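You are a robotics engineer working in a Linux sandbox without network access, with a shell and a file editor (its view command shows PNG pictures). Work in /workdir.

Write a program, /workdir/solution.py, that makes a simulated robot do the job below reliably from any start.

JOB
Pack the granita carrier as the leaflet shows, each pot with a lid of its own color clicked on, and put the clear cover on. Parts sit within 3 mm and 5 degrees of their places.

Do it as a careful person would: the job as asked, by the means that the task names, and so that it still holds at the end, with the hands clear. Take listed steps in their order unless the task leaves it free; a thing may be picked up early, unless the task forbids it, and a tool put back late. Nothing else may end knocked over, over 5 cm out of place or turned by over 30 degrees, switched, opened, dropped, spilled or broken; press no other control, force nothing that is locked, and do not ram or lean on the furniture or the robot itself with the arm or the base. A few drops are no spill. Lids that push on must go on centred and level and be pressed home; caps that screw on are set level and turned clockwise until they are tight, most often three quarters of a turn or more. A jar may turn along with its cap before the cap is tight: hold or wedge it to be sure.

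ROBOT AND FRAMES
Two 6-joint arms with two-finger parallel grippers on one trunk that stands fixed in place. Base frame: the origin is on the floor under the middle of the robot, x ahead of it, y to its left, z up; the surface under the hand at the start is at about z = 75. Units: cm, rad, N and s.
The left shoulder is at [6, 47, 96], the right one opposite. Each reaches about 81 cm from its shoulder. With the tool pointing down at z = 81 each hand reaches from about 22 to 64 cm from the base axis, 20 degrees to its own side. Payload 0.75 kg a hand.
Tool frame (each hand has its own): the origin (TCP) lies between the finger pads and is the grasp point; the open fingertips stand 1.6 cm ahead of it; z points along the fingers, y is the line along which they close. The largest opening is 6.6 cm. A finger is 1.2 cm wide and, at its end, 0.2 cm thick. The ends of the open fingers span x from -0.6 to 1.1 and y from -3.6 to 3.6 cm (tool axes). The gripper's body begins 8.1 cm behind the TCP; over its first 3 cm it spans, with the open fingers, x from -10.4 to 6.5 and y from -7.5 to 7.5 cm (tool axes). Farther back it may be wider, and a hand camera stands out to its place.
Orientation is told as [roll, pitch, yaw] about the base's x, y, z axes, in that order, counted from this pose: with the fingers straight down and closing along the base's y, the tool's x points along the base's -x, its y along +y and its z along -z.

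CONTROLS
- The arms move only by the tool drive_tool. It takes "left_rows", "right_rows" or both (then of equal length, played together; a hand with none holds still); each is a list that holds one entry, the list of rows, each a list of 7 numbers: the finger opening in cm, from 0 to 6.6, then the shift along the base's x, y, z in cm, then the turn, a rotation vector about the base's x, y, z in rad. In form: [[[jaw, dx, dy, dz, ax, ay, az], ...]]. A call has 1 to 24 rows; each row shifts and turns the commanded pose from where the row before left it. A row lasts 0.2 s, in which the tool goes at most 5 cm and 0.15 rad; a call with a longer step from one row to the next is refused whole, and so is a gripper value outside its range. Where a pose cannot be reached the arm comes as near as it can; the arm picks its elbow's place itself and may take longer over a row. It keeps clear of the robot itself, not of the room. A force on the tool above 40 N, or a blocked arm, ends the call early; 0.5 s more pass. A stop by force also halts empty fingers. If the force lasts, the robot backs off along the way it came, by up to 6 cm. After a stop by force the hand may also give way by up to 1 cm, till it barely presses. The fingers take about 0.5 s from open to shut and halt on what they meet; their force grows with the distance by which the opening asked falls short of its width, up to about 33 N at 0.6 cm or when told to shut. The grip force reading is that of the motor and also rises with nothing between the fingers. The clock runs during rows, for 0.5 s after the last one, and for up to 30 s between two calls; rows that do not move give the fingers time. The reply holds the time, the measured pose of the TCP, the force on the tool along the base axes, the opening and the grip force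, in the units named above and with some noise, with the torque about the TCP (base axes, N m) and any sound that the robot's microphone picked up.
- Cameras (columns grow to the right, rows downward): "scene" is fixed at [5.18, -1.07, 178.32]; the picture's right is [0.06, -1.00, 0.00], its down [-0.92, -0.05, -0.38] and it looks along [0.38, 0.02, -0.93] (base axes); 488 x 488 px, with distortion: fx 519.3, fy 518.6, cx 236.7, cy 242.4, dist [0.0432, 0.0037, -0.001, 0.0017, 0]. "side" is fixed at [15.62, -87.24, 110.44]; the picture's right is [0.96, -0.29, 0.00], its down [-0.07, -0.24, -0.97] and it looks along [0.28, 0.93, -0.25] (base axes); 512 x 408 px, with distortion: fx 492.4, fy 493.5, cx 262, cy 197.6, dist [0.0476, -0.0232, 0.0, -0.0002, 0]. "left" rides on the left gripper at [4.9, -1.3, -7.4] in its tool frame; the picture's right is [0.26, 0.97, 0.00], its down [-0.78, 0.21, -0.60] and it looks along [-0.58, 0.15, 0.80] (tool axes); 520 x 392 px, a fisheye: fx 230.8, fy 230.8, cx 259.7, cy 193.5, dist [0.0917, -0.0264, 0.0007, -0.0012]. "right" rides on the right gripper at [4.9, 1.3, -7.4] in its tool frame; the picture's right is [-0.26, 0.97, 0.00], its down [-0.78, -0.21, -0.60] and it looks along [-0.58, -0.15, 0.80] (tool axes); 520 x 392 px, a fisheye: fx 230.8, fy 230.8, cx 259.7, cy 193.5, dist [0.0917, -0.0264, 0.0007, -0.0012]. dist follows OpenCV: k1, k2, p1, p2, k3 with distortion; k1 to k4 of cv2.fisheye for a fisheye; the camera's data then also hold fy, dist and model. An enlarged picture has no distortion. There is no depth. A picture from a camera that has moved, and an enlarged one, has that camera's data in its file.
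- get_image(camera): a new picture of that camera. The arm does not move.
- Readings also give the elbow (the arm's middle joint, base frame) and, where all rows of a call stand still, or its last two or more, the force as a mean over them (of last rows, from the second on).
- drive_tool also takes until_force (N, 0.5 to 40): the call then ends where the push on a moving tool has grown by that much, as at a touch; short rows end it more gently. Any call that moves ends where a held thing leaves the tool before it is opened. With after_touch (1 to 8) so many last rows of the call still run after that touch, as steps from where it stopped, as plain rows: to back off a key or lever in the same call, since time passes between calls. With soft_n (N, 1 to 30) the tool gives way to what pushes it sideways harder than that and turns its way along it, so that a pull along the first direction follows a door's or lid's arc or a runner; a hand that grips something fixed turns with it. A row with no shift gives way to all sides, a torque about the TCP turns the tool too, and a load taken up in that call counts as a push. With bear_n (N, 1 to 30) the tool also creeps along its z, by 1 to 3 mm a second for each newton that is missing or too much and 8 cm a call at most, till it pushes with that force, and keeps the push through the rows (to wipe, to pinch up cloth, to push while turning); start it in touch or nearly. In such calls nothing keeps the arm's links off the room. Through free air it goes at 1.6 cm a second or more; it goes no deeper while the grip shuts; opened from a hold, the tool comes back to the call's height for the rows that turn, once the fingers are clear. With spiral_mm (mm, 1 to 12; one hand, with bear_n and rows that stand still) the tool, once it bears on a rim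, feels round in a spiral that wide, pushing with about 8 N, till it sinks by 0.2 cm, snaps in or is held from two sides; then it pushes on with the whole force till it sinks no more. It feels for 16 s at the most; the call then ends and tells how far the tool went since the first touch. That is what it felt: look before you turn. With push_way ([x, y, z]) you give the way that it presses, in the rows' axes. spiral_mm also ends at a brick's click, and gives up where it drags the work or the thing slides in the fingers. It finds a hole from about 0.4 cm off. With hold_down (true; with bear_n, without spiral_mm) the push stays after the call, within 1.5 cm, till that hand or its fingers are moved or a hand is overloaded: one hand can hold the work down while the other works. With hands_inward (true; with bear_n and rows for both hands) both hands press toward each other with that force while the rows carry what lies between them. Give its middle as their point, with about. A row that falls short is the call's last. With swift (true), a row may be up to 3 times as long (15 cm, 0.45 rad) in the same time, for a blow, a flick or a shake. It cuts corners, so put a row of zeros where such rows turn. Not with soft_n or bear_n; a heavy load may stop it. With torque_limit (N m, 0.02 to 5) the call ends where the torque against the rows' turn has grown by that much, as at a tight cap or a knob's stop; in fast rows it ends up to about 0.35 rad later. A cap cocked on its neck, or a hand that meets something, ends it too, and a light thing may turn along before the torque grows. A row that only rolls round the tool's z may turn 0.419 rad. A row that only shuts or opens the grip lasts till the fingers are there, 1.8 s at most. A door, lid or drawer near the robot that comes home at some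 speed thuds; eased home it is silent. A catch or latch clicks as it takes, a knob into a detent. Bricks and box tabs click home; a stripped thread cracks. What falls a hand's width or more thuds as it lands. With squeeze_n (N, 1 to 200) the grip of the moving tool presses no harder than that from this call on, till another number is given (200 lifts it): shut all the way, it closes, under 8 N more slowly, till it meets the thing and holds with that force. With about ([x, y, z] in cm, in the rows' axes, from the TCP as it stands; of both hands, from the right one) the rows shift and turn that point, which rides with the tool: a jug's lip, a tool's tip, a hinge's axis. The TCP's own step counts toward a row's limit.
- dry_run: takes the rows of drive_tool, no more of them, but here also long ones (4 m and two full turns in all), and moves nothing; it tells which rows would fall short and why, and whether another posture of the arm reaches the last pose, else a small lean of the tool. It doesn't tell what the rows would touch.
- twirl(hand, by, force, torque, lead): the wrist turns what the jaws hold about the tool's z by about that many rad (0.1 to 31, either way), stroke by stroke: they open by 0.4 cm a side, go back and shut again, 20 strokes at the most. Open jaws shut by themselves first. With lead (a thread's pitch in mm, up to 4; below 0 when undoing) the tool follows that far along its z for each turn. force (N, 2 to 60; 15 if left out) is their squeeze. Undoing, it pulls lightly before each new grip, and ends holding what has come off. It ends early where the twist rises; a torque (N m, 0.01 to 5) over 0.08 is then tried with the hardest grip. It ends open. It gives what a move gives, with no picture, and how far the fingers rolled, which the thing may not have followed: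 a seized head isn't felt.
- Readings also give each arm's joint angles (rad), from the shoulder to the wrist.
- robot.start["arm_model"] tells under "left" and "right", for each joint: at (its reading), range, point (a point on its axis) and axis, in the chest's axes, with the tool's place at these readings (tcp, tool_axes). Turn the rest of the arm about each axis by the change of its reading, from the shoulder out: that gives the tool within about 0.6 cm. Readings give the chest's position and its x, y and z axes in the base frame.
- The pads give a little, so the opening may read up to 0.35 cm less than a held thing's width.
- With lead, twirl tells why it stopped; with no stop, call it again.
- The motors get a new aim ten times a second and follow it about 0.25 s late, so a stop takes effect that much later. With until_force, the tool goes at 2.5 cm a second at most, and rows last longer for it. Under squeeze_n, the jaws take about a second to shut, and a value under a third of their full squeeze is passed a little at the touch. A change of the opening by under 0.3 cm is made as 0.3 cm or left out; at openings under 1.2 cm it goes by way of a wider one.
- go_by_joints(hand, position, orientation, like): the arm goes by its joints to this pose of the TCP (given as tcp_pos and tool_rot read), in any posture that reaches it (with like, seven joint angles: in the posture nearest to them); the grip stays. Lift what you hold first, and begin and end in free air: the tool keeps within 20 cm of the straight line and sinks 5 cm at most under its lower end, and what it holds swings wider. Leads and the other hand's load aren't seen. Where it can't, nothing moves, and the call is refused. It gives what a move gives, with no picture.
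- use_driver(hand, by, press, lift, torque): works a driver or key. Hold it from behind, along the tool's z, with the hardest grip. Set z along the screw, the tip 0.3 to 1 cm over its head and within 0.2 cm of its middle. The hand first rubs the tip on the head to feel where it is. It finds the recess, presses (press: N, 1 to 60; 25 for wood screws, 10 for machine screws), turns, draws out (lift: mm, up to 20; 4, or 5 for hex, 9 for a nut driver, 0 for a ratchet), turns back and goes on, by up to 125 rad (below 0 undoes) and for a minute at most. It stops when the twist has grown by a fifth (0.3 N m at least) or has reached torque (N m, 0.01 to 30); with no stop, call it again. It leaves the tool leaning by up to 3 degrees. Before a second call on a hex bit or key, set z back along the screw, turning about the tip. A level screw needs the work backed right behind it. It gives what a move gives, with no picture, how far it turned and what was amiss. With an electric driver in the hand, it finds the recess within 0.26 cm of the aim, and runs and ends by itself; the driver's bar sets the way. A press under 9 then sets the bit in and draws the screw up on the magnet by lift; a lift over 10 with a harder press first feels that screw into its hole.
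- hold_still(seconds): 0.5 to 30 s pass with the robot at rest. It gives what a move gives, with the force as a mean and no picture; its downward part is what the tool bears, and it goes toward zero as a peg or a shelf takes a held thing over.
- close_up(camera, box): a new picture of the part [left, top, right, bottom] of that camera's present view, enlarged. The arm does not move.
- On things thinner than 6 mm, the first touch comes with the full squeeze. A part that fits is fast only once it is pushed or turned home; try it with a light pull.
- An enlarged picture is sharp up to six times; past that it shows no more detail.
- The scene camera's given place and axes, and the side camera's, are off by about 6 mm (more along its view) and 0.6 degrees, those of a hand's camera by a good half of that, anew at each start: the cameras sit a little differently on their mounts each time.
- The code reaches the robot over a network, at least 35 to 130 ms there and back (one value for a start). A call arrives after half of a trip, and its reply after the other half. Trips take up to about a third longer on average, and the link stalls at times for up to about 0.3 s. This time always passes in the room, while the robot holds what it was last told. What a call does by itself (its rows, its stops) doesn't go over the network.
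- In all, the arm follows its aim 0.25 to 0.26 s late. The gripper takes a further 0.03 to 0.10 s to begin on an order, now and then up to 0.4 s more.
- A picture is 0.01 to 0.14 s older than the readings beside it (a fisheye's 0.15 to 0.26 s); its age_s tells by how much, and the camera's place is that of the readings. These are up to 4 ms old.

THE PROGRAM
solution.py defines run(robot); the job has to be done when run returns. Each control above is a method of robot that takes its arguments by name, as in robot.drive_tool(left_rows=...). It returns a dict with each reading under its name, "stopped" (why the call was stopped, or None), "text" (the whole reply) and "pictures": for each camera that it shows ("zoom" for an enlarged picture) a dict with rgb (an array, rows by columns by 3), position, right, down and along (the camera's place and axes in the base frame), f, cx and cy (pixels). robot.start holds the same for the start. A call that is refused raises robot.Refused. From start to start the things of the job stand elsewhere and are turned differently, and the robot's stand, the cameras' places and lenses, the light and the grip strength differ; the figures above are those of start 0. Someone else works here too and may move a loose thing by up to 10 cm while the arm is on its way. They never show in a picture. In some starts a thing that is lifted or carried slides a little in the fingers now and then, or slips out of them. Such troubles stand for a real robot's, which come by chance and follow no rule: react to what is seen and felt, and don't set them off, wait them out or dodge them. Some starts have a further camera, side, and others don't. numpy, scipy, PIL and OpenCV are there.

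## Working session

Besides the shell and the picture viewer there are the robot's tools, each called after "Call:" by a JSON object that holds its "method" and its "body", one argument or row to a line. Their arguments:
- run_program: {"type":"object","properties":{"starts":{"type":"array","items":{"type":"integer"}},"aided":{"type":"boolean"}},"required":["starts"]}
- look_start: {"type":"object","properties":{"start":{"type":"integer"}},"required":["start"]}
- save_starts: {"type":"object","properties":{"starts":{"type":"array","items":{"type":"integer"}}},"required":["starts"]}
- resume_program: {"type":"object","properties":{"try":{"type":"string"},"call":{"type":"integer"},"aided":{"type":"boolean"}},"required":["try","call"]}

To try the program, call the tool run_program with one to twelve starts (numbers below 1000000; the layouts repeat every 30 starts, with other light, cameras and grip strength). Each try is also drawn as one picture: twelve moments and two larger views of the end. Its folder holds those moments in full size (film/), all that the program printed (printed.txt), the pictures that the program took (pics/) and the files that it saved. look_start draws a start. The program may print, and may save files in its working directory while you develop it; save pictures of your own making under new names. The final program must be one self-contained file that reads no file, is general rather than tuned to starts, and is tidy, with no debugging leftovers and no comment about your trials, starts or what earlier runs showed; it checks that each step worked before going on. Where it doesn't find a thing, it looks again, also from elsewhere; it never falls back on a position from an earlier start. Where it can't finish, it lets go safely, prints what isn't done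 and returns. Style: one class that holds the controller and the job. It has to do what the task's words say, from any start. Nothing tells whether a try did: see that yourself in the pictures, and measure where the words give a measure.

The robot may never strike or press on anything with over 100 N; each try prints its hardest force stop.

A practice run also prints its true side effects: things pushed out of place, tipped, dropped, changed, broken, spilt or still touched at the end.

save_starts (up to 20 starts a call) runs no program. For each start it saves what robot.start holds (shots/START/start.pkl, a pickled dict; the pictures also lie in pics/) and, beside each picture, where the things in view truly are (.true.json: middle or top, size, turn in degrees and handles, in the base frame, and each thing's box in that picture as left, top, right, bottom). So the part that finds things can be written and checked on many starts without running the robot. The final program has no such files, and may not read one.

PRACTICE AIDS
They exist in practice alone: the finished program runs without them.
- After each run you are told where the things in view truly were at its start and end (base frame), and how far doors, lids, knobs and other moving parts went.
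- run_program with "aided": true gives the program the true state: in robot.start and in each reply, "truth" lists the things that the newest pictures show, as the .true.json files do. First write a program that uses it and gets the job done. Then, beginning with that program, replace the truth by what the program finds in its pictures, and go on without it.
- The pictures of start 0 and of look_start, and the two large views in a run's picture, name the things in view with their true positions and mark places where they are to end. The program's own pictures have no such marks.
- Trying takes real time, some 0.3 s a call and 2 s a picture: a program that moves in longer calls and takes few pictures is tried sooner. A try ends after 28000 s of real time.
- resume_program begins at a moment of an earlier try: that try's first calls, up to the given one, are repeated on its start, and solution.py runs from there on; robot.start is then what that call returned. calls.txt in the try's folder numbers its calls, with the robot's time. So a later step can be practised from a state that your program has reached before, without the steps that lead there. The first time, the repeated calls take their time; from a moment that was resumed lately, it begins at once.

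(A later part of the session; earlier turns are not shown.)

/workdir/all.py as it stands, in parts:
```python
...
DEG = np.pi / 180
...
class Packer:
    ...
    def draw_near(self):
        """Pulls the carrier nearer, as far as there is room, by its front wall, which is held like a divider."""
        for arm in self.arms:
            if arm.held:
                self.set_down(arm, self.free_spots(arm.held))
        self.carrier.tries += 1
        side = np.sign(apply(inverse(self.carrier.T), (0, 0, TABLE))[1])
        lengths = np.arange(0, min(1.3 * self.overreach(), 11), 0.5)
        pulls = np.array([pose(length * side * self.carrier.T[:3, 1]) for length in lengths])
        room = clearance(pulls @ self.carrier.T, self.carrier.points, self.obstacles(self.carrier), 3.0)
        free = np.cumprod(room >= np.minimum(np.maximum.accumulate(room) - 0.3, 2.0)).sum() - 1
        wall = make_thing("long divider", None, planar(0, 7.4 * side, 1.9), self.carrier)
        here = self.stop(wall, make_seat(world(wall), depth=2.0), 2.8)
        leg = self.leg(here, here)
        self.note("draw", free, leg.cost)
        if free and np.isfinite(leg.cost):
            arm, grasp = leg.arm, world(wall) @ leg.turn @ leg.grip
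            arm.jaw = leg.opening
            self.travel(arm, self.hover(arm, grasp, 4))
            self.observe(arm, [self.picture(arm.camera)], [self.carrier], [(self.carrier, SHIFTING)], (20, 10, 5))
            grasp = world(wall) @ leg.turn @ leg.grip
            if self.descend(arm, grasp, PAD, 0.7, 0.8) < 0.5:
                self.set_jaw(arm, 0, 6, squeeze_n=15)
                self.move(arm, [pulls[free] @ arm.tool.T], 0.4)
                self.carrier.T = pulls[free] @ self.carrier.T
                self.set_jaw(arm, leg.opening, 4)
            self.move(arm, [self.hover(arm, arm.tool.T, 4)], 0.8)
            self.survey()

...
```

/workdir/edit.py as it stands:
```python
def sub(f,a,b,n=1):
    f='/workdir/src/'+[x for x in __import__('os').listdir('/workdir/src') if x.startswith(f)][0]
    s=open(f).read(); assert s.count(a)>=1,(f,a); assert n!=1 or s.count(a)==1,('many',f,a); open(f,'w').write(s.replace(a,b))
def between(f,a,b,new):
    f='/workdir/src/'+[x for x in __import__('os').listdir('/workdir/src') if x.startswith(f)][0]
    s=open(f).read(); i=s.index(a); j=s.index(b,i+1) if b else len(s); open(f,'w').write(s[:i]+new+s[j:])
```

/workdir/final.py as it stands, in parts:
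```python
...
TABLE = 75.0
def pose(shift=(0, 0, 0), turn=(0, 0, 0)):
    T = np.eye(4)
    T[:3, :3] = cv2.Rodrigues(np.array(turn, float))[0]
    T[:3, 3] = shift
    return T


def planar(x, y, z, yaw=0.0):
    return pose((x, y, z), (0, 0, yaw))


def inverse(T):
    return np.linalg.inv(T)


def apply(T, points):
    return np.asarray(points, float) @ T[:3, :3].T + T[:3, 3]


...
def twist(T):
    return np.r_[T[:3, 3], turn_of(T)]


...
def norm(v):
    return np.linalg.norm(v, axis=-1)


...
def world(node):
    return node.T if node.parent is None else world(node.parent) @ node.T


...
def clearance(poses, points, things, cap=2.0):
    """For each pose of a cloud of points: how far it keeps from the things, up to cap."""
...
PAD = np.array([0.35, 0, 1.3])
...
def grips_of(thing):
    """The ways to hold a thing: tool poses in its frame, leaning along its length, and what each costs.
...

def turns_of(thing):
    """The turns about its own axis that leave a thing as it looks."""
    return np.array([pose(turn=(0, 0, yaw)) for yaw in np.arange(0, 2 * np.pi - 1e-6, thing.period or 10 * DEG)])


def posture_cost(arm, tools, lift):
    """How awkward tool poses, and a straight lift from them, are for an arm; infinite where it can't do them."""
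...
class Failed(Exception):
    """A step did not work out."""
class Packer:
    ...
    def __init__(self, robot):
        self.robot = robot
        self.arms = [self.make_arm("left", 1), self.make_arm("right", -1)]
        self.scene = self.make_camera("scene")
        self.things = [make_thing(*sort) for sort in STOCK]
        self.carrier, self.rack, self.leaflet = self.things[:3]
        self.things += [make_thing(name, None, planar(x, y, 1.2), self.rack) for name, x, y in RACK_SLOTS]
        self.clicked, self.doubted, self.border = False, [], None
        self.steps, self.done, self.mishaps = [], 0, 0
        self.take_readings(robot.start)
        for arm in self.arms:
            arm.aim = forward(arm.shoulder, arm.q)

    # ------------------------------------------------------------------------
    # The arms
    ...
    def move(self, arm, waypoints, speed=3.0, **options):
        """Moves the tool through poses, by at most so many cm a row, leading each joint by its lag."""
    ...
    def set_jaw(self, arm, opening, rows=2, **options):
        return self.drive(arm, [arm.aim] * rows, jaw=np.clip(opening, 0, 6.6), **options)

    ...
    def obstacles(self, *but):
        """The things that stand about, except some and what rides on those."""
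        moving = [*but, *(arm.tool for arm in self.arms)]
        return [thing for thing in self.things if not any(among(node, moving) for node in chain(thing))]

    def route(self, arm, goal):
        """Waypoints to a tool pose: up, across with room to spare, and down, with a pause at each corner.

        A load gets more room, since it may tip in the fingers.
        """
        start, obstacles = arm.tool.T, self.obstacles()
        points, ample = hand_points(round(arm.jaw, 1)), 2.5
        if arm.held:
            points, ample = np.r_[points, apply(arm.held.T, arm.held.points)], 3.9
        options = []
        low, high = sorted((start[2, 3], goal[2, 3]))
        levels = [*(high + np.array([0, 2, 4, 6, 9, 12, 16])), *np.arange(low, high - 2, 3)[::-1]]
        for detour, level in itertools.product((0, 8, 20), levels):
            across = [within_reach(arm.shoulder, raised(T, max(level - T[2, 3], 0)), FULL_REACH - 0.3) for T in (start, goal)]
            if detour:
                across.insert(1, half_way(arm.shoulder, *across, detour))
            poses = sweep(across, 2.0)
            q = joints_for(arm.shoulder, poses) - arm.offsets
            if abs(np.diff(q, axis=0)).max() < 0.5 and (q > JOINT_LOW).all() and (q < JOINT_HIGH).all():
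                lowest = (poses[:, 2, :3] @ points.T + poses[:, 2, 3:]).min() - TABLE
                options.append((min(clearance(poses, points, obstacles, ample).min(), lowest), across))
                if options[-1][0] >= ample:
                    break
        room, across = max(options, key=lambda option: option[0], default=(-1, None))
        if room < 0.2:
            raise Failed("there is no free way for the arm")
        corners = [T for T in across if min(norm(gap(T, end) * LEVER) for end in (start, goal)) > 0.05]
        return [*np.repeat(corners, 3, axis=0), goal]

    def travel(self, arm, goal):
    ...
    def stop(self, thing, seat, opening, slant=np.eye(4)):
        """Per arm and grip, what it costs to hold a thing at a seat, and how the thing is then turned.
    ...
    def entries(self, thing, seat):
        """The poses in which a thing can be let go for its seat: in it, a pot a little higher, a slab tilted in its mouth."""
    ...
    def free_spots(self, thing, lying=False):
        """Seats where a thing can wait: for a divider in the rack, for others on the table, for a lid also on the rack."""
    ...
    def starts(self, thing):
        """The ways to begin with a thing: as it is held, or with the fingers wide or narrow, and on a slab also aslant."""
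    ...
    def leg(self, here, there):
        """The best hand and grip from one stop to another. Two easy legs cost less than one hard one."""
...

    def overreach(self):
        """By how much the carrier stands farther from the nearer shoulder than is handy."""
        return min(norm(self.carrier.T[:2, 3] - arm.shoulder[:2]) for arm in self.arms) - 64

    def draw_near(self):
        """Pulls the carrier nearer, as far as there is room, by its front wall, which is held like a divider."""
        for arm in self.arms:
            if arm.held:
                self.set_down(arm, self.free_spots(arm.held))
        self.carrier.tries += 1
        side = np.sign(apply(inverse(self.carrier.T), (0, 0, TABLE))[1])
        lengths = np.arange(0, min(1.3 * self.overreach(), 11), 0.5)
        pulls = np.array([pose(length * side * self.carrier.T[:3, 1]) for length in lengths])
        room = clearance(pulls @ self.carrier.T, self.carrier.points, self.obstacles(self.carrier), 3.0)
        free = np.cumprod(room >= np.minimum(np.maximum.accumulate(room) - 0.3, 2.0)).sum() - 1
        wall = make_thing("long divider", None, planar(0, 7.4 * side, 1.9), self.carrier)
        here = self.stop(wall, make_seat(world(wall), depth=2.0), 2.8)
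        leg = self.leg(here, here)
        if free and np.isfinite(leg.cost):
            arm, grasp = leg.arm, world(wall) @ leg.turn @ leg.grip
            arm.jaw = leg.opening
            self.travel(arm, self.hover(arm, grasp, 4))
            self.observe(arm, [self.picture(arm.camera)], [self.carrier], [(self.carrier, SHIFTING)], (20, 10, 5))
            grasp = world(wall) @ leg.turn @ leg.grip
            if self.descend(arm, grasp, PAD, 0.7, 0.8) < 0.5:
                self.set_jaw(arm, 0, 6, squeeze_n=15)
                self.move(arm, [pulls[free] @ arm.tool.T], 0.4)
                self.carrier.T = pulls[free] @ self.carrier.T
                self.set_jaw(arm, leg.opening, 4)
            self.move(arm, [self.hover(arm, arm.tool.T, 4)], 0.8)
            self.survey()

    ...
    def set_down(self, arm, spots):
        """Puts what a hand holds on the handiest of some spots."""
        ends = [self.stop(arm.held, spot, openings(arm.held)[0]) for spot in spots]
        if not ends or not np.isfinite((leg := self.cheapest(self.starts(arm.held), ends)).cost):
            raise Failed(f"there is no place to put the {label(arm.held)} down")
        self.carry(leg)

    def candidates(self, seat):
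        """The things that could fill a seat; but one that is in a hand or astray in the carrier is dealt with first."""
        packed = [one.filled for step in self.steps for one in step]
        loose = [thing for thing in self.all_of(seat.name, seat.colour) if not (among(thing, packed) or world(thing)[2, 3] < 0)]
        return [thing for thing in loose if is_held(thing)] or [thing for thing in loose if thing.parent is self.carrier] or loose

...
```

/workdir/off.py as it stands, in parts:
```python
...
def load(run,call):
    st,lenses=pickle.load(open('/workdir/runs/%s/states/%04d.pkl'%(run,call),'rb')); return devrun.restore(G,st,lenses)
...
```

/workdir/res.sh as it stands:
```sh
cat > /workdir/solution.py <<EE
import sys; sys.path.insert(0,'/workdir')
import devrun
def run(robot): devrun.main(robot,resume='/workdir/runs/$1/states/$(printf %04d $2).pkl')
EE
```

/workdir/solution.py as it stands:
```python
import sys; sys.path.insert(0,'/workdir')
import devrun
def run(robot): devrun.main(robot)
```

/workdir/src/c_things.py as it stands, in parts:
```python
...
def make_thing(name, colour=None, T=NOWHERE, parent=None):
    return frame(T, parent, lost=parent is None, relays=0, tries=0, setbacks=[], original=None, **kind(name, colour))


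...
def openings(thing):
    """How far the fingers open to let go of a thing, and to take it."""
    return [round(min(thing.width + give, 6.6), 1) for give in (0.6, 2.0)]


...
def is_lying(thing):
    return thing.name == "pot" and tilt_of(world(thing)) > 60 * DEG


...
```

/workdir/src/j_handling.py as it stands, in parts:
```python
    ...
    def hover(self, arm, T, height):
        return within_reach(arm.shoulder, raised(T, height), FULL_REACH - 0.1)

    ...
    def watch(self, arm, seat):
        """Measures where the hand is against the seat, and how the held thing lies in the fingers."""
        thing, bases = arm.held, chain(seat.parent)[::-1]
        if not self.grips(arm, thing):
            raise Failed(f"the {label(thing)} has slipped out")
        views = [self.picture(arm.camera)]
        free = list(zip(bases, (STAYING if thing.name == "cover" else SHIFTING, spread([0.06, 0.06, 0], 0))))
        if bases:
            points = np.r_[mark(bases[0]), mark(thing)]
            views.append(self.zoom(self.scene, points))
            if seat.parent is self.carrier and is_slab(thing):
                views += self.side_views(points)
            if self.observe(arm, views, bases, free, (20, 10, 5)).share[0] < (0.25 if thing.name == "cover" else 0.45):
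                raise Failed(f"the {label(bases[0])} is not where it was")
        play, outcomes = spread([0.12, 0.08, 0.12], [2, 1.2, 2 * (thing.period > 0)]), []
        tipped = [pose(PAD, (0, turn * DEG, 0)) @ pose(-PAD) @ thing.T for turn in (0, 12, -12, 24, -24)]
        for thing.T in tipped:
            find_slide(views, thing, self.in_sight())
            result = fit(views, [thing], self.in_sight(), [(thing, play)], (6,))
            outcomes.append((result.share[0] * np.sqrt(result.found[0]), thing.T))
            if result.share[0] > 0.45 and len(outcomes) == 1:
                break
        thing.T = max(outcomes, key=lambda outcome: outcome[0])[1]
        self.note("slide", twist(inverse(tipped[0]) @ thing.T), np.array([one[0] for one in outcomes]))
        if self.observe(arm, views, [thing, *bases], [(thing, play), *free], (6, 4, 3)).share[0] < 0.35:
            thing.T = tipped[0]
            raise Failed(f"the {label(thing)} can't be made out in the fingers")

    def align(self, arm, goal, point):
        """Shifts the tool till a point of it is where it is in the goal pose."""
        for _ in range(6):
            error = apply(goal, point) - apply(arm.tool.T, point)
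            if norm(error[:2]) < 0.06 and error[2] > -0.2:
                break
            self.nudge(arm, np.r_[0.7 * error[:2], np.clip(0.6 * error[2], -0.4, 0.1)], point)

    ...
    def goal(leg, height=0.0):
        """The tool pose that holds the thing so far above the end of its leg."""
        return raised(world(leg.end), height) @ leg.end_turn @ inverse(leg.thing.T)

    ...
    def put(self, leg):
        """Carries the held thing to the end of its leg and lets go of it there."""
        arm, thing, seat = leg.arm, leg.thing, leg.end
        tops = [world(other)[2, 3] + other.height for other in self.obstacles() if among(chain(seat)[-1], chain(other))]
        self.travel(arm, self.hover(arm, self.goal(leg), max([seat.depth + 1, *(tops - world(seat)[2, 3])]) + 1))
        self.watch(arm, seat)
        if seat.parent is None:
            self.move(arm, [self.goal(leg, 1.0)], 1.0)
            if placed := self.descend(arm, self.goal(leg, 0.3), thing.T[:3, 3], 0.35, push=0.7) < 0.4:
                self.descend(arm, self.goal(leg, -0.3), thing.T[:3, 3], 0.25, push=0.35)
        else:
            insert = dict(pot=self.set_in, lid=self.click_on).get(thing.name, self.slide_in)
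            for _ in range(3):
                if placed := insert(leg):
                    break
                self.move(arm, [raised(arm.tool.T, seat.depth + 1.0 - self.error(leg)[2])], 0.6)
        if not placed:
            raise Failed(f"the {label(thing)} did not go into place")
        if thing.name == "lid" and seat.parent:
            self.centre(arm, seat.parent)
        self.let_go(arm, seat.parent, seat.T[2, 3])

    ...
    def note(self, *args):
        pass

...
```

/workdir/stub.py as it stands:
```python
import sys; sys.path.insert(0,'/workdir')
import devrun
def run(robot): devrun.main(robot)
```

```bash
cd /workdir && cat > t55.py <<'E'
from off import *
P=load('043_start89',230)
seats=[s for st in P.steps for s in st]
def hardness(x,y,yaw):
    P.carrier.T=planar(x,y,75,yaw*DEG); out=[]
    for s in seats:
        tw=make_thing(s.name,s.colour); best=np.inf
        for e in P.entries(tw,s):
            tools=(world(e)@turns_of(tw))[None]@grips_of(tw)[0][:,None]
            for arm in P.arms:
                best=min(best,(posture_cost(arm,tools,e.depth+1)+grips_of(tw)[1][:,None]).min()+e.cost)
        out.append(best)
    return np.array(out)
for a in P.arms: a.offsets=np.zeros(6)
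for yaw in (-104,-97,-90,-83,-76):
    print('yaw',yaw)
    for x in (52,56,58,60,62,64):
        row=[]
        for y in (-16,-12,-8,-4,0):
            h=hardness(x,y,yaw); row.append('%5.1f %-5s'%(h.max(),seats[h.argmax()].name[:5]))
        print(x,*row)
E
time python3 t55.py
```

```text
yaw -104
52   0.8 freez   0.8 freez   0.7 short   0.7 spoon   0.9 spoon
56   1.2 freez   1.0 freez   1.2 short   1.1 spoon   1.4 spoon
58   1.5 freez   1.2 freez   1.4 short   1.5 pot     1.9 spoon
60   2.1 freez   1.4 freez   1.8 short   2.1 spoon   2.7 spoon
62   2.3 freez   2.0 spoon   inf short   2.9 pot     3.2 spoon
64   2.5 freez   2.7 freez   inf short   6.1 pot     inf cover
yaw -97
52   0.5 freez   0.8 freez   0.7 spoon   0.9 spoon   1.2 spoon
56   0.9 spoon   1.2 freez   1.3 spoon   1.6 spoon   2.3 spoon
58   1.3 spoon   1.5 spoon   1.9 spoon   2.3 spoon   2.7 spoon
60   1.9 spoon   2.1 spoon   2.3 spoon   2.6 spoon   3.3 spoon
62   2.2 spoon   2.4 spoon   2.7 spoon   3.4 spoon   inf cover
64   2.5 spoon   2.9 spoon   3.7 spoon   inf spoon   inf long 
yaw -90
52   0.6 spoon   0.8 spoon   1.0 spoon   1.4 spoon   1.9 spoon
56   1.4 spoon   1.8 spoon   2.0 spoon   2.3 spoon   2.7 spoon
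58   1.9 spoon   2.0 spoon   2.3 spoon   2.6 spoon   3.6 spoon
60   2.1 spoon   2.3 spoon   2.7 spoon   3.6 spoon   inf spoon
62   2.5 spoon   2.9 spoon   4.1 spoon   inf spoon   inf long 
64   3.6 spoon   inf spoon   inf long    inf long    inf long 
yaw -83
52   1.0 spoon   1.3 spoon   1.8 spoon   1.6 spoon   1.2 spoon
56   1.8 spoon   2.0 spoon   2.3 spoon   2.7 spoon   2.3 spoon
58   2.0 spoon   2.3 spoon   2.7 spoon   3.4 spoon   2.7 spoon
60   2.4 spoon   2.9 spoon   inf cover   inf cover   3.3 spoon
62   inf cover   inf spoon   inf long    inf long    inf cover
64   inf long    inf long    inf long    inf long    inf long 
yaw -76
52   1.5 spoon   1.7 spoon   1.5 spoon   1.1 spoon   0.9 spoon
56   1.9 spoon   2.2 spoon   2.7 spoon   1.9 spoon   1.4 spoon
58   2.2 spoon   3.1 cover   3.8 spoon   2.7 spoon   1.9 spoon
60   inf cover   inf long    inf cover   3.4 spoon   2.7 spoon
62   inf long    inf long    inf long    inf cover   3.2 spoon
64   inf long    inf long    inf long    inf long    inf cover
real	1m34.060s
user	1m33.604s
sys	0m0.228s
```

```bash
cd /workdir && cat > t56.py <<'E'
from off import *
P=load('043_start89',236)
seat=[s for s in P.steps[P.done] if s.filled is None][0]
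things=P.candidates(seat); print(world(seat)[:3,3],[world(t)[:3,3] for t in things],P.arms[1].offsets/DEG)
tw=make_thing(seat.name); n,w=openings(tw)
e=P.stop(tw,seat,n)
for a in range(2): print(e.cost[a].reshape(9,-1).T)
tools=(world(seat)@turns_of(tw))[None]@grips_of(tw)[0][:,None]
print(posture_cost(P.arms[1],tools,4.2).min(1).reshape(9,-1).T)
for s in P.starts(things[0]): print(s.cost[1].reshape(9,-1).T)
E
time python3 t56.py
```

```text
[60.28 -4.55 76.  ] [array([ 38.98, -15.08,  76.2 ])] [-0.2   0.39 -0.8   1.91 -1.83  2.32]
[[inf inf inf inf inf inf inf inf inf]
 [inf inf inf inf inf inf inf inf inf]
 [inf inf inf inf inf inf inf inf inf]
 [inf inf inf inf inf inf inf inf inf]]
[[inf inf inf inf inf inf inf inf inf]
 [inf inf inf inf inf inf inf inf inf]
 [inf inf inf inf inf inf inf inf inf]
 [inf inf inf inf inf inf inf inf inf]]
[[inf inf inf inf inf inf inf inf inf]
 [inf inf inf inf inf inf inf inf inf]
 [inf inf inf inf inf inf inf inf inf]
 [inf inf inf inf inf inf inf 2.1 inf]]
[[0.05 0.07 0.09 0.13 0.19 0.25 0.35 0.47 1.15]
 [0.06 0.08 0.11 0.15 0.21 0.47 0.7  1.2   inf]
 [0.06 0.08 0.11 0.16 0.21 0.55 0.81 1.68  inf]
 [0.06 0.08 0.12 0.16 0.21 0.44 1.01 2.37  inf]]
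[[0.75 0.77 0.8  0.84 0.89 0.95 1.05 1.17 1.85]
 [0.76 0.78 0.81 0.86 0.91 1.18 1.4  1.9   inf]
 [0.76 0.78 0.82 0.86 0.91 1.25 1.51 2.39  inf]
 [0.77 0.79 0.82 0.86 0.92 1.34 1.71 3.07  inf]]
real	0m8.240s
user	0m8.010s
sys	0m0.180s
```

```bash
cd /workdir && python3 - <<'E'
import glob,re,numpy as np,collections
rows=collections.defaultdict(list)
for f in sorted(glob.glob('runs/0[34][0-9]_start*/log.txt')):
    name=None
    for l in open(f):
        m=re.match(r'\s*(\d+) leg (.*?) (left|right) ([\d.]+)',l)
        if m: name=m.group(2).split()[-1] if 'divider' not in l else m.group(2)
        m=re.match(r'\s*(\d+) slide \[(.*?)\]',l)
        if m and name:
            v=np.array(m.group(2).split(),float)
            if abs(v[4])>3 or np.linalg.norm(v[:3])>4: rows[name].append((f[5:16],m.group(1),v.round(0).astype(int).tolist()))
for k,v in rows.items():
    a=np.array([x[2] for x in v]); print(k,len(v),'tip',np.sort(abs(a[:,4]))[-12:],'dz',np.sort(a[:,2])[:6])
print(*rows['long divider'],sep='\n')
E
```

```text
long divider 19 tip [ 1  1  3  3  5  8  9 10 10 10 11 18] dz [-12 -11 -10  -4  -4  -3]
short divider 22 tip [ 8  8  8  8  8  9  9 10 10 10 10 12] dz [-9 -9 -7 -5 -4 -4]
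lid 2 tip [1 5] dz [-5  0]
cover 8 tip [2 3 3 4 5 6 7 8] dz [-9 -5 -5 -5 -4 -4]
packet 3 tip [3 3 4] dz [-3 -2 -2]
pot 3 tip [0 2 3] dz [-6 -6 -2]
pack 8 tip [0 0 0 2 3 3 3 4] dz [-2 -2 -2  0  2  3]
('035_start25', '80', [-1, 0, 4, 0, -1, 0])
('035_start27', '81', [-2, 0, -4, 0, 3, 0])
('035_start43', '145', [-2, 0, 4, 0, 0, 0])
('038_start66', '82', [-2, 0, 4, 0, 0, 0])
('038_start69', '79', [-2, 0, 4, 0, 0, 0])
('038_start69', '105', [4, 0, 3, 0, -10, 0])
('038_start70', '79', [-2, 0, 4, 0, 0, 0])
('038_start71', '80', [-1, 0, 4, 0, -1, 0])
('038_start72', '108', [4, 0, 9, 0, -10, 0])
('038_start73', '82', [-2, 0, 4, 0, 0, 0])
('038_start74', '81', [-1, 0, 4, 0, 0, 0])
('038_start74', '106', [4, 0, 9, 0, -10, 0])
('039_start85', '98', [-2, 0, 8, 0, 8, 0])
('041_start85', '4', [-3, 1, -12, 1, 9, 1])
('041_start85', '7', [-1, 0, 5, 0, -1, -1])
('041_start85', '63', [-2, 0, -4, 0, 5, 0])
('042_start85', '4', [-11, 1, -10, 2, 18, 1])
('042_start85', '61', [-1, 0, -3, 0, 3, 0])
('043_start89', '90', [-5, 0, -11, 0, 11, 0])
```

```bash
cd /workdir && python3 - <<'E'
import glob,re,numpy as np,collections
for f in sorted(glob.glob('runs/03[5-9]_start*/log.txt')+glob.glob('runs/043_start*/log.txt')):
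    name=None; out=[]; first=None
    for l in open(f):
        m=re.match(r'\s*(\d+) leg (.*?) (left|right) ([\d.]+)',l)
        if m:
            name=m.group(2).split()[-1] if 'divider' not in l else m.group(2)[:2]; lean=m.group(4)[:2]
            if first is None: first=lean
        m=re.match(r'\s*(\d+) slide \[(.*?)\]',l)
        if m and name:
            v=np.array(m.group(2).split(),float)
            if abs(v[4])>2.5 or np.linalg.norm(v[:3])>5.5: out.append('%s@%s(%d,%d,%d°)'%(name,m.group(1),v[0],v[2],v[4]))
        if 'slipped' in l: out.append('SLIP')
    if out: print(f[5:16],first,*out)
E
```

```text
035_start25 22 sh@165(-3,-3,6°) SLIP cover@1019(-6,-5,4°)
035_start27 22 lo@81(-2,-3,3°)
035_start28 22 packet@335(-3,-2,3°) pot@514(0,-1,3°) cover@892(-9,-5,6°)
035_start30 22 pot@385(3,-6,-2°)
035_start47 30 cover@779(-8,-4,6°)
035_start49 30 cover@825(6,1,-3°)
038_start66 15 sh@188(4,3,-9°) sh@304(3,-3,-10°)
038_start67 0. packet@301(-1,-2,3°)
038_start68 30 sh@197(3,4,-8°) sh@221(1,3,-3°)
038_start69 15 lo@105(3,3,-10°)
038_start70 15 sh@160(-2,0,3°) pack@252(-2,-2,3°)
038_start72 45 lo@108(3,9,-10°)
038_start73 22 SLIP lid@656(0,0,-5°)
038_start74 22 lo@106(3,9,-10°)
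039_start65 7. sh@169(-3,-3,8°) SLIP
039_start73 15 SLIP
039_start79 30 sh@133(-4,-9,-8°) sh@142(9,-9,10°) sh@151(0,-6,0°) sh@183(-5,-2,3°) sh@231(1,6,-3°) sh@257(6,8,-10°) sh@270(9,7,-7°)
039_start82 30 cover@875(-9,-9,7°)
039_start83 22 sh@165(5,5,-10°) pack@316(0,-1,3°)
039_start84 15 cover@952(-4,-3,3°)
039_start85 22 lo@98(-2,8,8°)
043_start79 30 cover@941(-3,-4,2°)
043_start85 22 sh@197(2,2,-5°) pack@286(-3,0,3°) SLIP
043_start86 22 SLIP packet@367(-3,-3,4°)
043_start87 22 sh@201(2,4,-8°)
043_start89 37 lo@90(-4,-10,11°) sh@201(-4,-4,8°)
043_start91 22 pot@430(0,-5,0°)
043_start93 30 sh@170(0,-3,4°)
043_start94 37 sh@135(-1,-1,3°) pack@276(-2,-1,3°)
043_start95 7. sh@277(2,0,-12°)
```

```bash
cd /workdir && cp -r src src_v7 && python3 - <<'E'
from edit import *
sub('f','''def turns_of(thing):''','''def tipped(T, angles):
    """The poses of a held thing when it has turned in the fingers by some angles (degrees)."""
    return [pose(PAD, (0, angle * DEG, 0)) @ pose(-PAD) @ T for angle in angles]


def swing(thing):
    """Points, in the tool's frame, that a held thing may reach: it tips the more the farther from its middle it is held."""
    angle = 6 + 3 * abs(apply(inverse(thing.T), PAD)[0])
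    return np.vstack([apply(T, thing.points) for T in tipped(thing.T, (-angle, angle))])


def turns_of(thing):''')
sub('g','''        """Waypoints to a tool pose: up, across with room to spare, and down, with a pause at each corner.

        A load gets more room, since it may tip in the fingers.
        """''','''        """Waypoints to a tool pose: up, across with room to spare, and down, with a pause at each corner."""''')
sub('g','np.r_[points, apply(arm.held.T, arm.held.points)], 3.9','np.r_[points, swing(arm.held)], 3.5')
sub('j','''        tipped = [pose(PAD, (0, turn * DEG, 0)) @ pose(-PAD) @ thing.T for turn in (0, 12, -12, 24, -24)]
        for thing.T in tipped:''','''        believed = thing.T
        for thing.T in tipped(believed, (0, 12, -12, 24, -24)):''')
sub('j','twist(inverse(tipped[0]) @ thing.T)','twist(inverse(believed) @ thing.T)')
sub('j','thing.T = tipped[0]','thing.T = believed')
sub('j','''        self.travel(arm, self.hover(arm, self.goal(leg), max([seat.depth + 1, *(tops - world(seat)[2, 3])]) + 1))
''','''        level, goal = world(seat)[2, 3], self.goal(leg)
        droop = level - apply(goal, swing(thing))[:, 2].min()
        self.travel(arm, self.hover(arm, goal, max([seat.depth + 1, *(tops - level)]) + max(1, 0.6 * droop)))
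''')
between('k','    def overreach(self):','        wall = make_thing','''    def overreach(self, shift=np.eye(4)):
        """By how much the carrier stands farther from the nearer shoulder than is handy, also after a shift."""
        return min(norm((shift @ self.carrier.T)[:2, 3] - arm.shoulder[:2]) for arm in self.arms) - 64

    def draw_near(self):
        """Pulls the carrier nearer, as far as there is room, by its front wall, which is held like a divider."""
        self.empty_hands()
        self.carrier.tries += 1
        side, free = np.sign(apply(inverse(self.carrier.T), (0, 0, TABLE))[1]), []
        for angle in np.arange(-45, 46, 15) * DEG:
            way = side * self.carrier.T[:3, :2] @ (np.sin(angle), np.cos(angle))
            pulls = np.array([pose(length * way) for length in np.arange(0, 11, 0.5)])
            room = clearance(pulls @ self.carrier.T, self.carrier.points, self.obstacles(self.carrier), 3.0)
            free += list(pulls[np.cumprod(room >= np.minimum(np.maximum.accumulate(room) - 0.3, 2.0)) > 0])
        pull = min(free, key=lambda shift: max(self.overreach(shift), -2) + 0.2 * norm(shift[:3, 3]))
''')
sub('k','self.note("draw", free, leg.cost)','self.note("draw", pull[:2, 3], leg.cost)')
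sub('k','if free and np.isfinite(leg.cost):','if pull[:3, 3].any() and np.isfinite(leg.cost):')
sub('k','''                self.set_jaw(arm, 0, 6, squeeze_n=15)
                self.move(arm, [pulls[free] @ arm.tool.T], 0.4)
                self.carrier.T = pulls[free] @ self.carrier.T
''','''                self.set_jaw(arm, 0, 6, squeeze_n=25)
                start = arm.tool.T
                self.move(arm, [pull @ start], 0.4)
                self.align(arm, pull @ start, PAD)
                self.carrier.T = pull @ self.carrier.T
''')
sub('k','''    def candidates(self, seat):''','''    def empty_hands(self):
        for arm in self.arms:
            if arm.held:
                self.set_down(arm, self.free_spots(arm.held, is_lying(arm.held)))

    def candidates(self, seat):''')
sub('k','''            for arm in self.arms:
                if arm.held:
                    self.set_down(arm, self.free_spots(arm.held, is_lying(arm.held)))
            raise Failed(f"no hand''','''            self.empty_hands()
            if self.mishaps and self.carrier.tries < 4 and self.overreach() > -1:
                self.draw_near()
            raise Failed(f"no hand''')
E
python3 build.py | tail -1; bash res.sh 043_start89 76; cat runs/043_start89/calls.txt | sed -n 64,68p; bash res.sh 043_start89 230
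```

```text
lines 1872 long []
64 151.5 s go_by_joints
65 151.6 s close_up
66 151.9 s get_image
67 160.3 s drive_tool
68 160.4 s get_image
```

Call:
{"method": "resume_program", "body": {
  "try": "043_start89",
  "call": 230
}}

```text
start 89: the program ran to its end; ended at 2050 s after 1047 calls; force stops 0; side effects: none; picture: runs/044_start89/film.png
truly, at the start (base frame, cm): carrier base middle [59.6, -7.5, 77.1], turned -95.0 degrees; long divider middle [41.5, -7.9, 77.8], turned -78.0 degrees; short divider middle [35.4, -2.4, 77.8], turned -78.0 degrees; freezer pack middle [45.1, -27.1, 78.1], turned -19.0 degrees; short divider middle [38.2, -15.3, 77.8], turned -78.0 degrees; freezer pack middle [61.1, -27.3, 78.1], turned 5.0 degrees; spoon packet middle [39.3, -41.5, 77.8], turned -107.0 degrees; granita pot middle [54.8, 21.7, 77.7], turned -43.0 degrees; granita pot middle [60.5, 11.9, 77.7], turned -105.0 degrees; granita pot middle [72.8, 20.9, 77.7], turned 63.0 degrees; granita pot middle [53.0, 10.3, 77.7], turned -94.0 degrees; granita pot middle [57.6, 31.0, 77.7], turned -11.0 degrees; granita pot middle [66.8, 29.8, 77.7], turned -79.0 degrees; carrier cover middle [64.7, -41.8, 79.3], turned 4.0 degrees; pot lid middle [45.3, 35.3, 75.8], turned -136.0 degrees; pot lid middle [38.3, 12.5, 75.8], turned -92.0 degrees
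truly, at the end (base frame, cm): carrier base middle [58.2, -9.3, 77.1], turned -104.0 degrees; long divider middle [57.2, -9.0, 77.6], turned -104.0 degrees; short divider middle [56.4, -11.9, 77.6], turned 166.0 degrees; freezer pack middle [54.6, -19.0, 79.1], turned -14.0 degrees; short divider middle [57.9, -6.2, 77.6], turned -14.0 degrees; freezer pack middle [59.8, 0.8, 79.1], turned 166.0 degrees; spoon packet middle [64.0, -10.8, 78.8], turned -104.0 degrees; granita pot middle [61.5, -4.1, 78.7], turned -49.0 degrees; granita pot middle [52.8, -14.2, 78.7], turned -110.0 degrees; granita pot middle [55.7, -2.5, 78.7], turned 99.0 degrees; granita pot middle [58.6, -15.7, 78.7], turned -129.0 degrees; granita pot middle [54.2, -8.4, 78.7], turned -56.0 degrees; granita pot middle [60.1, -9.8, 78.7], turned -94.0 degrees; carrier cover middle [58.3, -9.2, 82.5], turned 76.0 degrees; pot lid middle [54.2, -8.4, 81.7], turned 148.0 degrees; pot lid middle [60.1, -9.8, 81.7], turned -127.0 degrees
```

```bash
cd /workdir && python3 build.py solution.py | tail -1 && python3 -c "import ast;ast.parse(open('solution.py').read())" && tail -12 solution.py && head -30 solution.py
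```

```text
lines 1872 long []
                upset = None
                self.advance()
            except (Failed, self.robot.Refused) as reason:
                upset, self.mishaps = reason, self.mishaps + 1
        self.wind_up()
        if upset:
            left = [label(seat) for step in self.steps for seat in step if seat.filled is None]
            print(f"Gave up: {upset}. Not packed: {', '.join(left) if self.steps else 'everything'}.")


def run(robot):
    Packer(robot).run()
import functools
import itertools
from types import SimpleNamespace as Record

import cv2
import numpy as np
from scipy.ndimage import gaussian_filter1d
from scipy.optimize import least_squares
from scipy.spatial import ConvexHull
from scipy.spatial.transform import Rotation

# ----------------------------------------------------------------------------
# Rigid motions (cm, rad); a pose is a 4 x 4 matrix
# ----------------------------------------------------------------------------

DEG = np.pi / 180
TABLE = 75.0


def pose(shift=(0, 0, 0), turn=(0, 0, 0)):
    T = np.eye(4)
    T[:3, :3] = cv2.Rodrigues(np.array(turn, float))[0]
    T[:3, 3] = shift
    return T


def planar(x, y, z, yaw=0.0):
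    return pose((x, y, z), (0, 0, yaw))
```

Call:
{"method": "run_program", "body": {
  "starts": [119,96]
}}

```text
start 119: the program ran to its end; ended at 1825 s after 1190 calls; force stops 0; side effects: none; picture: runs/045_start119/film.png
truly, at the start (base frame, cm): carrier base middle [59.6, -7.5, 77.1], turned -95.0 degrees; long divider middle [41.5, -7.9, 77.8], turned -78.0 degrees; short divider middle [35.4, -2.4, 77.8], turned -78.0 degrees; freezer pack middle [45.1, -27.1, 78.1], turned -19.0 degrees; short divider middle [38.2, -15.3, 77.8], turned -78.0 degrees; freezer pack middle [61.1, -27.3, 78.1], turned 5.0 degrees; spoon packet middle [39.3, -41.5, 77.8], turned -107.0 degrees; granita pot middle [54.8, 21.7, 77.7], turned -43.0 degrees; granita pot middle [60.5, 11.9, 77.7], turned -105.0 degrees; granita pot middle [72.8, 20.9, 77.7], turned 63.0 degrees; granita pot middle [53.0, 10.3, 77.7], turned -94.0 degrees; granita pot middle [57.6, 31.0, 77.7], turned -11.0 degrees; granita pot middle [66.8, 29.8, 77.7], turned -79.0 degrees; carrier cover middle [64.7, -41.8, 79.3], turned 4.0 degrees; pot lid middle [45.3, 35.3, 75.8], turned -136.0 degrees; pot lid middle [38.3, 12.5, 75.8], turned -92.0 degrees
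truly, at the end (base frame, cm): carrier base middle [59.5, -7.5, 77.1], turned -95.0 degrees; long divider middle [58.5, -7.4, 77.6], turned -95.0 degrees; short divider middle [58.1, -10.4, 77.6], turned 175.0 degrees; freezer pack middle [59.6, 2.8, 79.1], turned 175.0 degrees; short divider middle [58.7, -4.4, 77.6], turned -5.0 degrees; freezer pack middle [57.6, -17.5, 79.1], turned -5.0 degrees; spoon packet middle [65.6, -8.0, 78.8], turned 85.0 degrees; granita pot middle [62.0, -1.7, 78.7], turned -50.0 degrees; granita pot middle [55.0, -13.1, 78.7], turned -62.0 degrees; granita pot middle [56.0, -1.2, 78.7], turned 119.0 degrees; granita pot middle [61.0, -13.6, 78.7], turned -160.0 degrees; granita pot middle [55.5, -7.1, 78.7], turned -46.0 degrees; granita pot middle [61.4, -7.6, 78.7], turned -45.0 degrees; carrier cover middle [59.6, -7.4, 82.5], turned 85.0 degrees; pot lid middle [55.5, -7.1, 81.7], turned -175.0 degrees; pot lid middle [61.4, -7.6, 81.7], turned -117.0 degrees

start 96: the program ran to its end; ended at 1493 s after 969 calls; force stops 0; side effects: none; picture: runs/045_start96/film.png
truly, at the start (base frame, cm): carrier base middle [54.7, -14.0, 77.1], turned -87.0 degrees; long divider middle [33.6, -8.2, 77.8], turned -88.0 degrees; short divider middle [28.6, -1.8, 77.8], turned -88.0 degrees; freezer pack middle [37.3, -29.0, 78.1], turned -1.0 degrees; short divider middle [29.0, -15.0, 77.8], turned -88.0 degrees; freezer pack middle [56.1, -31.0, 78.1], turned -14.0 degrees; spoon packet middle [31.1, -46.8, 77.8], turned 115.0 degrees; granita pot middle [67.3, 13.1, 77.7], turned -149.0 degrees; granita pot middle [58.5, 7.4, 77.7], turned -121.0 degrees; granita pot middle [64.7, 27.0, 77.7], turned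 -116.0 degrees; granita pot middle [49.6, 4.3, 77.7], turned 139.0 degrees; granita pot middle [53.0, 27.8, 77.7], turned 26.0 degrees; granita pot middle [58.2, 14.9, 77.7], turned -94.0 degrees; carrier cover middle [49.5, -44.0, 79.3], turned 3.0 degrees; pot lid middle [48.3, 12.8, 75.8], turned -116.0 degrees; pot lid middle [38.4, 25.9, 75.8], turned -81.0 degrees
truly, at the end (base frame, cm): carrier base middle [54.7, -14.0, 77.1], turned -87.0 degrees; long divider middle [53.6, -14.0, 77.6], turned -87.0 degrees; short divider middle [53.7, -17.0, 77.6], turned -177.0 degrees; freezer pack middle [53.1, -3.8, 79.1], turned -176.0 degrees; short divider middle [53.5, -11.0, 77.6], turned -177.0 degrees; freezer pack middle [54.2, -24.2, 79.1], turned 3.0 degrees; spoon packet middle [60.7, -13.7, 78.8], turned -87.0 degrees; granita pot middle [56.4, -7.9, 78.7], turned -99.0 degrees; granita pot middle [56.7, -13.9, 78.7], turned -157.0 degrees; granita pot middle [50.3, -8.2, 78.7], turned -131.0 degrees; granita pot middle [56.9, -19.9, 78.7], turned 91.0 degrees; granita pot middle [50.7, -14.1, 78.7], turned -8.0 degrees; granita pot middle [50.9, -20.3, 78.7], turned 180.0 degrees; carrier cover middle [54.8, -14.0, 82.5], turned 93.0 degrees; pot lid middle [56.4, -7.9, 81.7], turned -102.0 degrees; pot lid middle [56.7, -13.9, 81.7], turned -171.0 degrees
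```

```bash
cd /workdir && cp solution.py good_045.py && ls runs/045_start96/pics | tail -4; ls runs/045_start96/pics | grep zoom.png | sed -n 22,26p; cat summ.py
```

```text
993_right.json
993_right.png
995_right.json
995_right.png
033_zoom.png
034_zoom.png
035_zoom.png
036_zoom.png
037_zoom.png
import re,glob,sys,numpy as np
C=np.array([(x, y) for y in (1.9, -4.1) for x in (-6.0, 0.0, 6.0)])
for f in sorted(glob.glob(f'runs/{sys.argv[1]}_start*/log.txt')):
    L=open(f).read().replace('\n ',' \n').split('\n'); revs=[]; fails=[]; name=''; tries={}; bad=[]
    for l in L:
        m=re.match(r' *\d+ leg (.*?) (left|right)',l)
        if m: name=m.group(1)
        if ' REVIEW ' in l:
            v=re.findall(r'\[([^]]*)\]',l)
            if len(v)>1 and len(a:=np.array(v[1].split(),float))==18:
                p=a.reshape(6,3)[:,:2]; revs.append(np.linalg.norm(p[:,None]-C,axis=2).min(1).max()*10)
        if re.match(r' *\d+ down ',l):
            z=float(re.search(r'\[([^]]*)\]',l).group(1).split()[2])
            if z>3.0: bad.append('%s:%s%.0f'%(l.split()[0],name[:2] if name.split()[-1] not in('pot','lid') else name.split()[-1],z))
        if re.search('FAILED|STOP|Error|thud',l): fails.append(re.sub(r' +',' ',l.replace('FAILED ','').replace('the ',''))[:48])
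    print(f.split('/')[1][4:],'pots',' '.join('%.1f'%r for r in revs),'|',' '.join(bad),'|',';'.join(fails[:5]))
```

View /workdir/runs/045_start96/film.png

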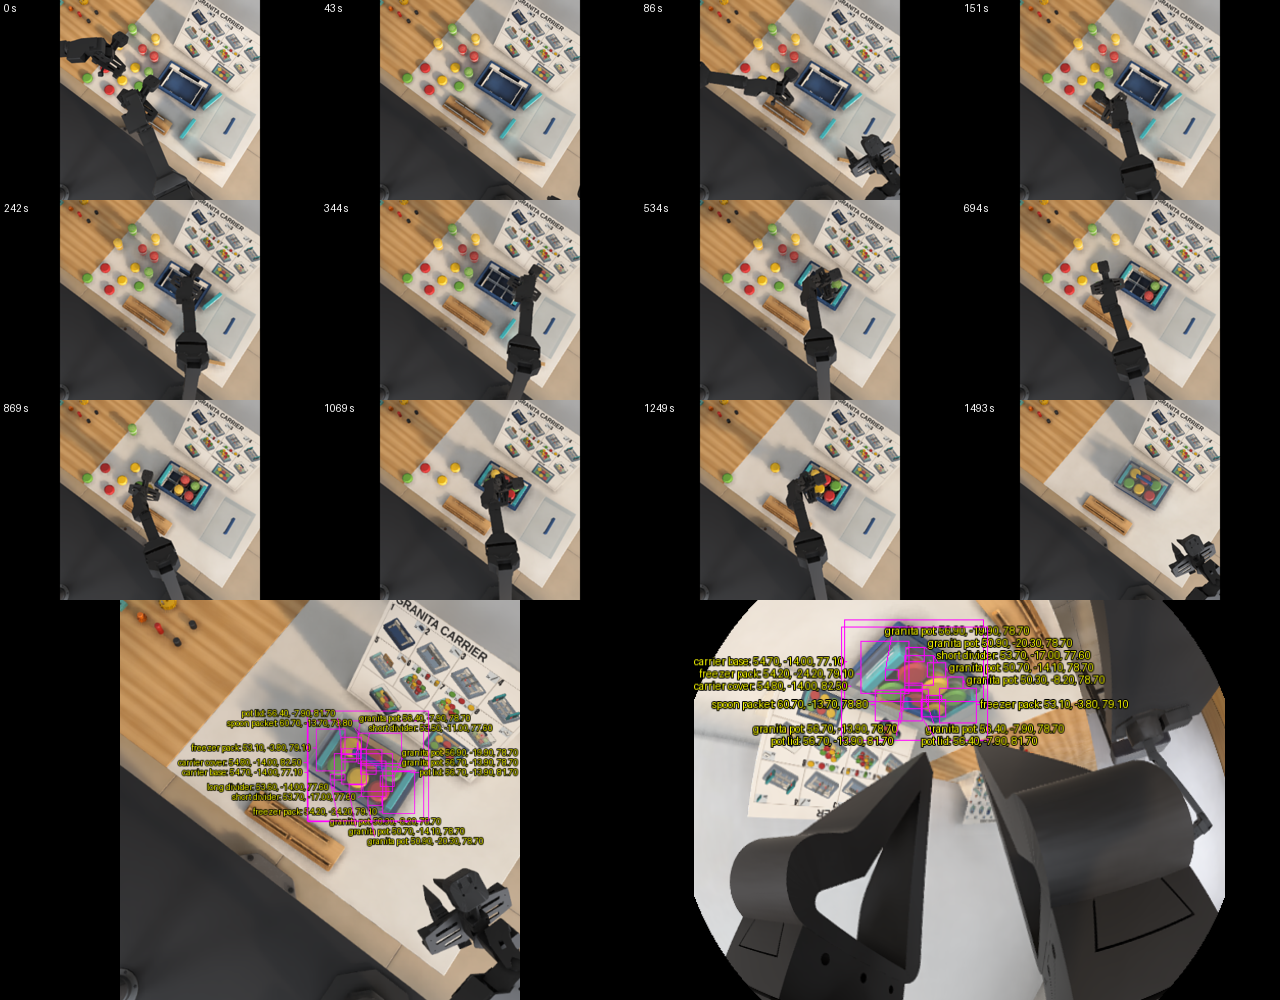

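```bash
cd /workdir && cp stub.py solution.py && df -h /workdir | tail -1
```

```text
/dev/vda        252G   11G   71G  14% /
```

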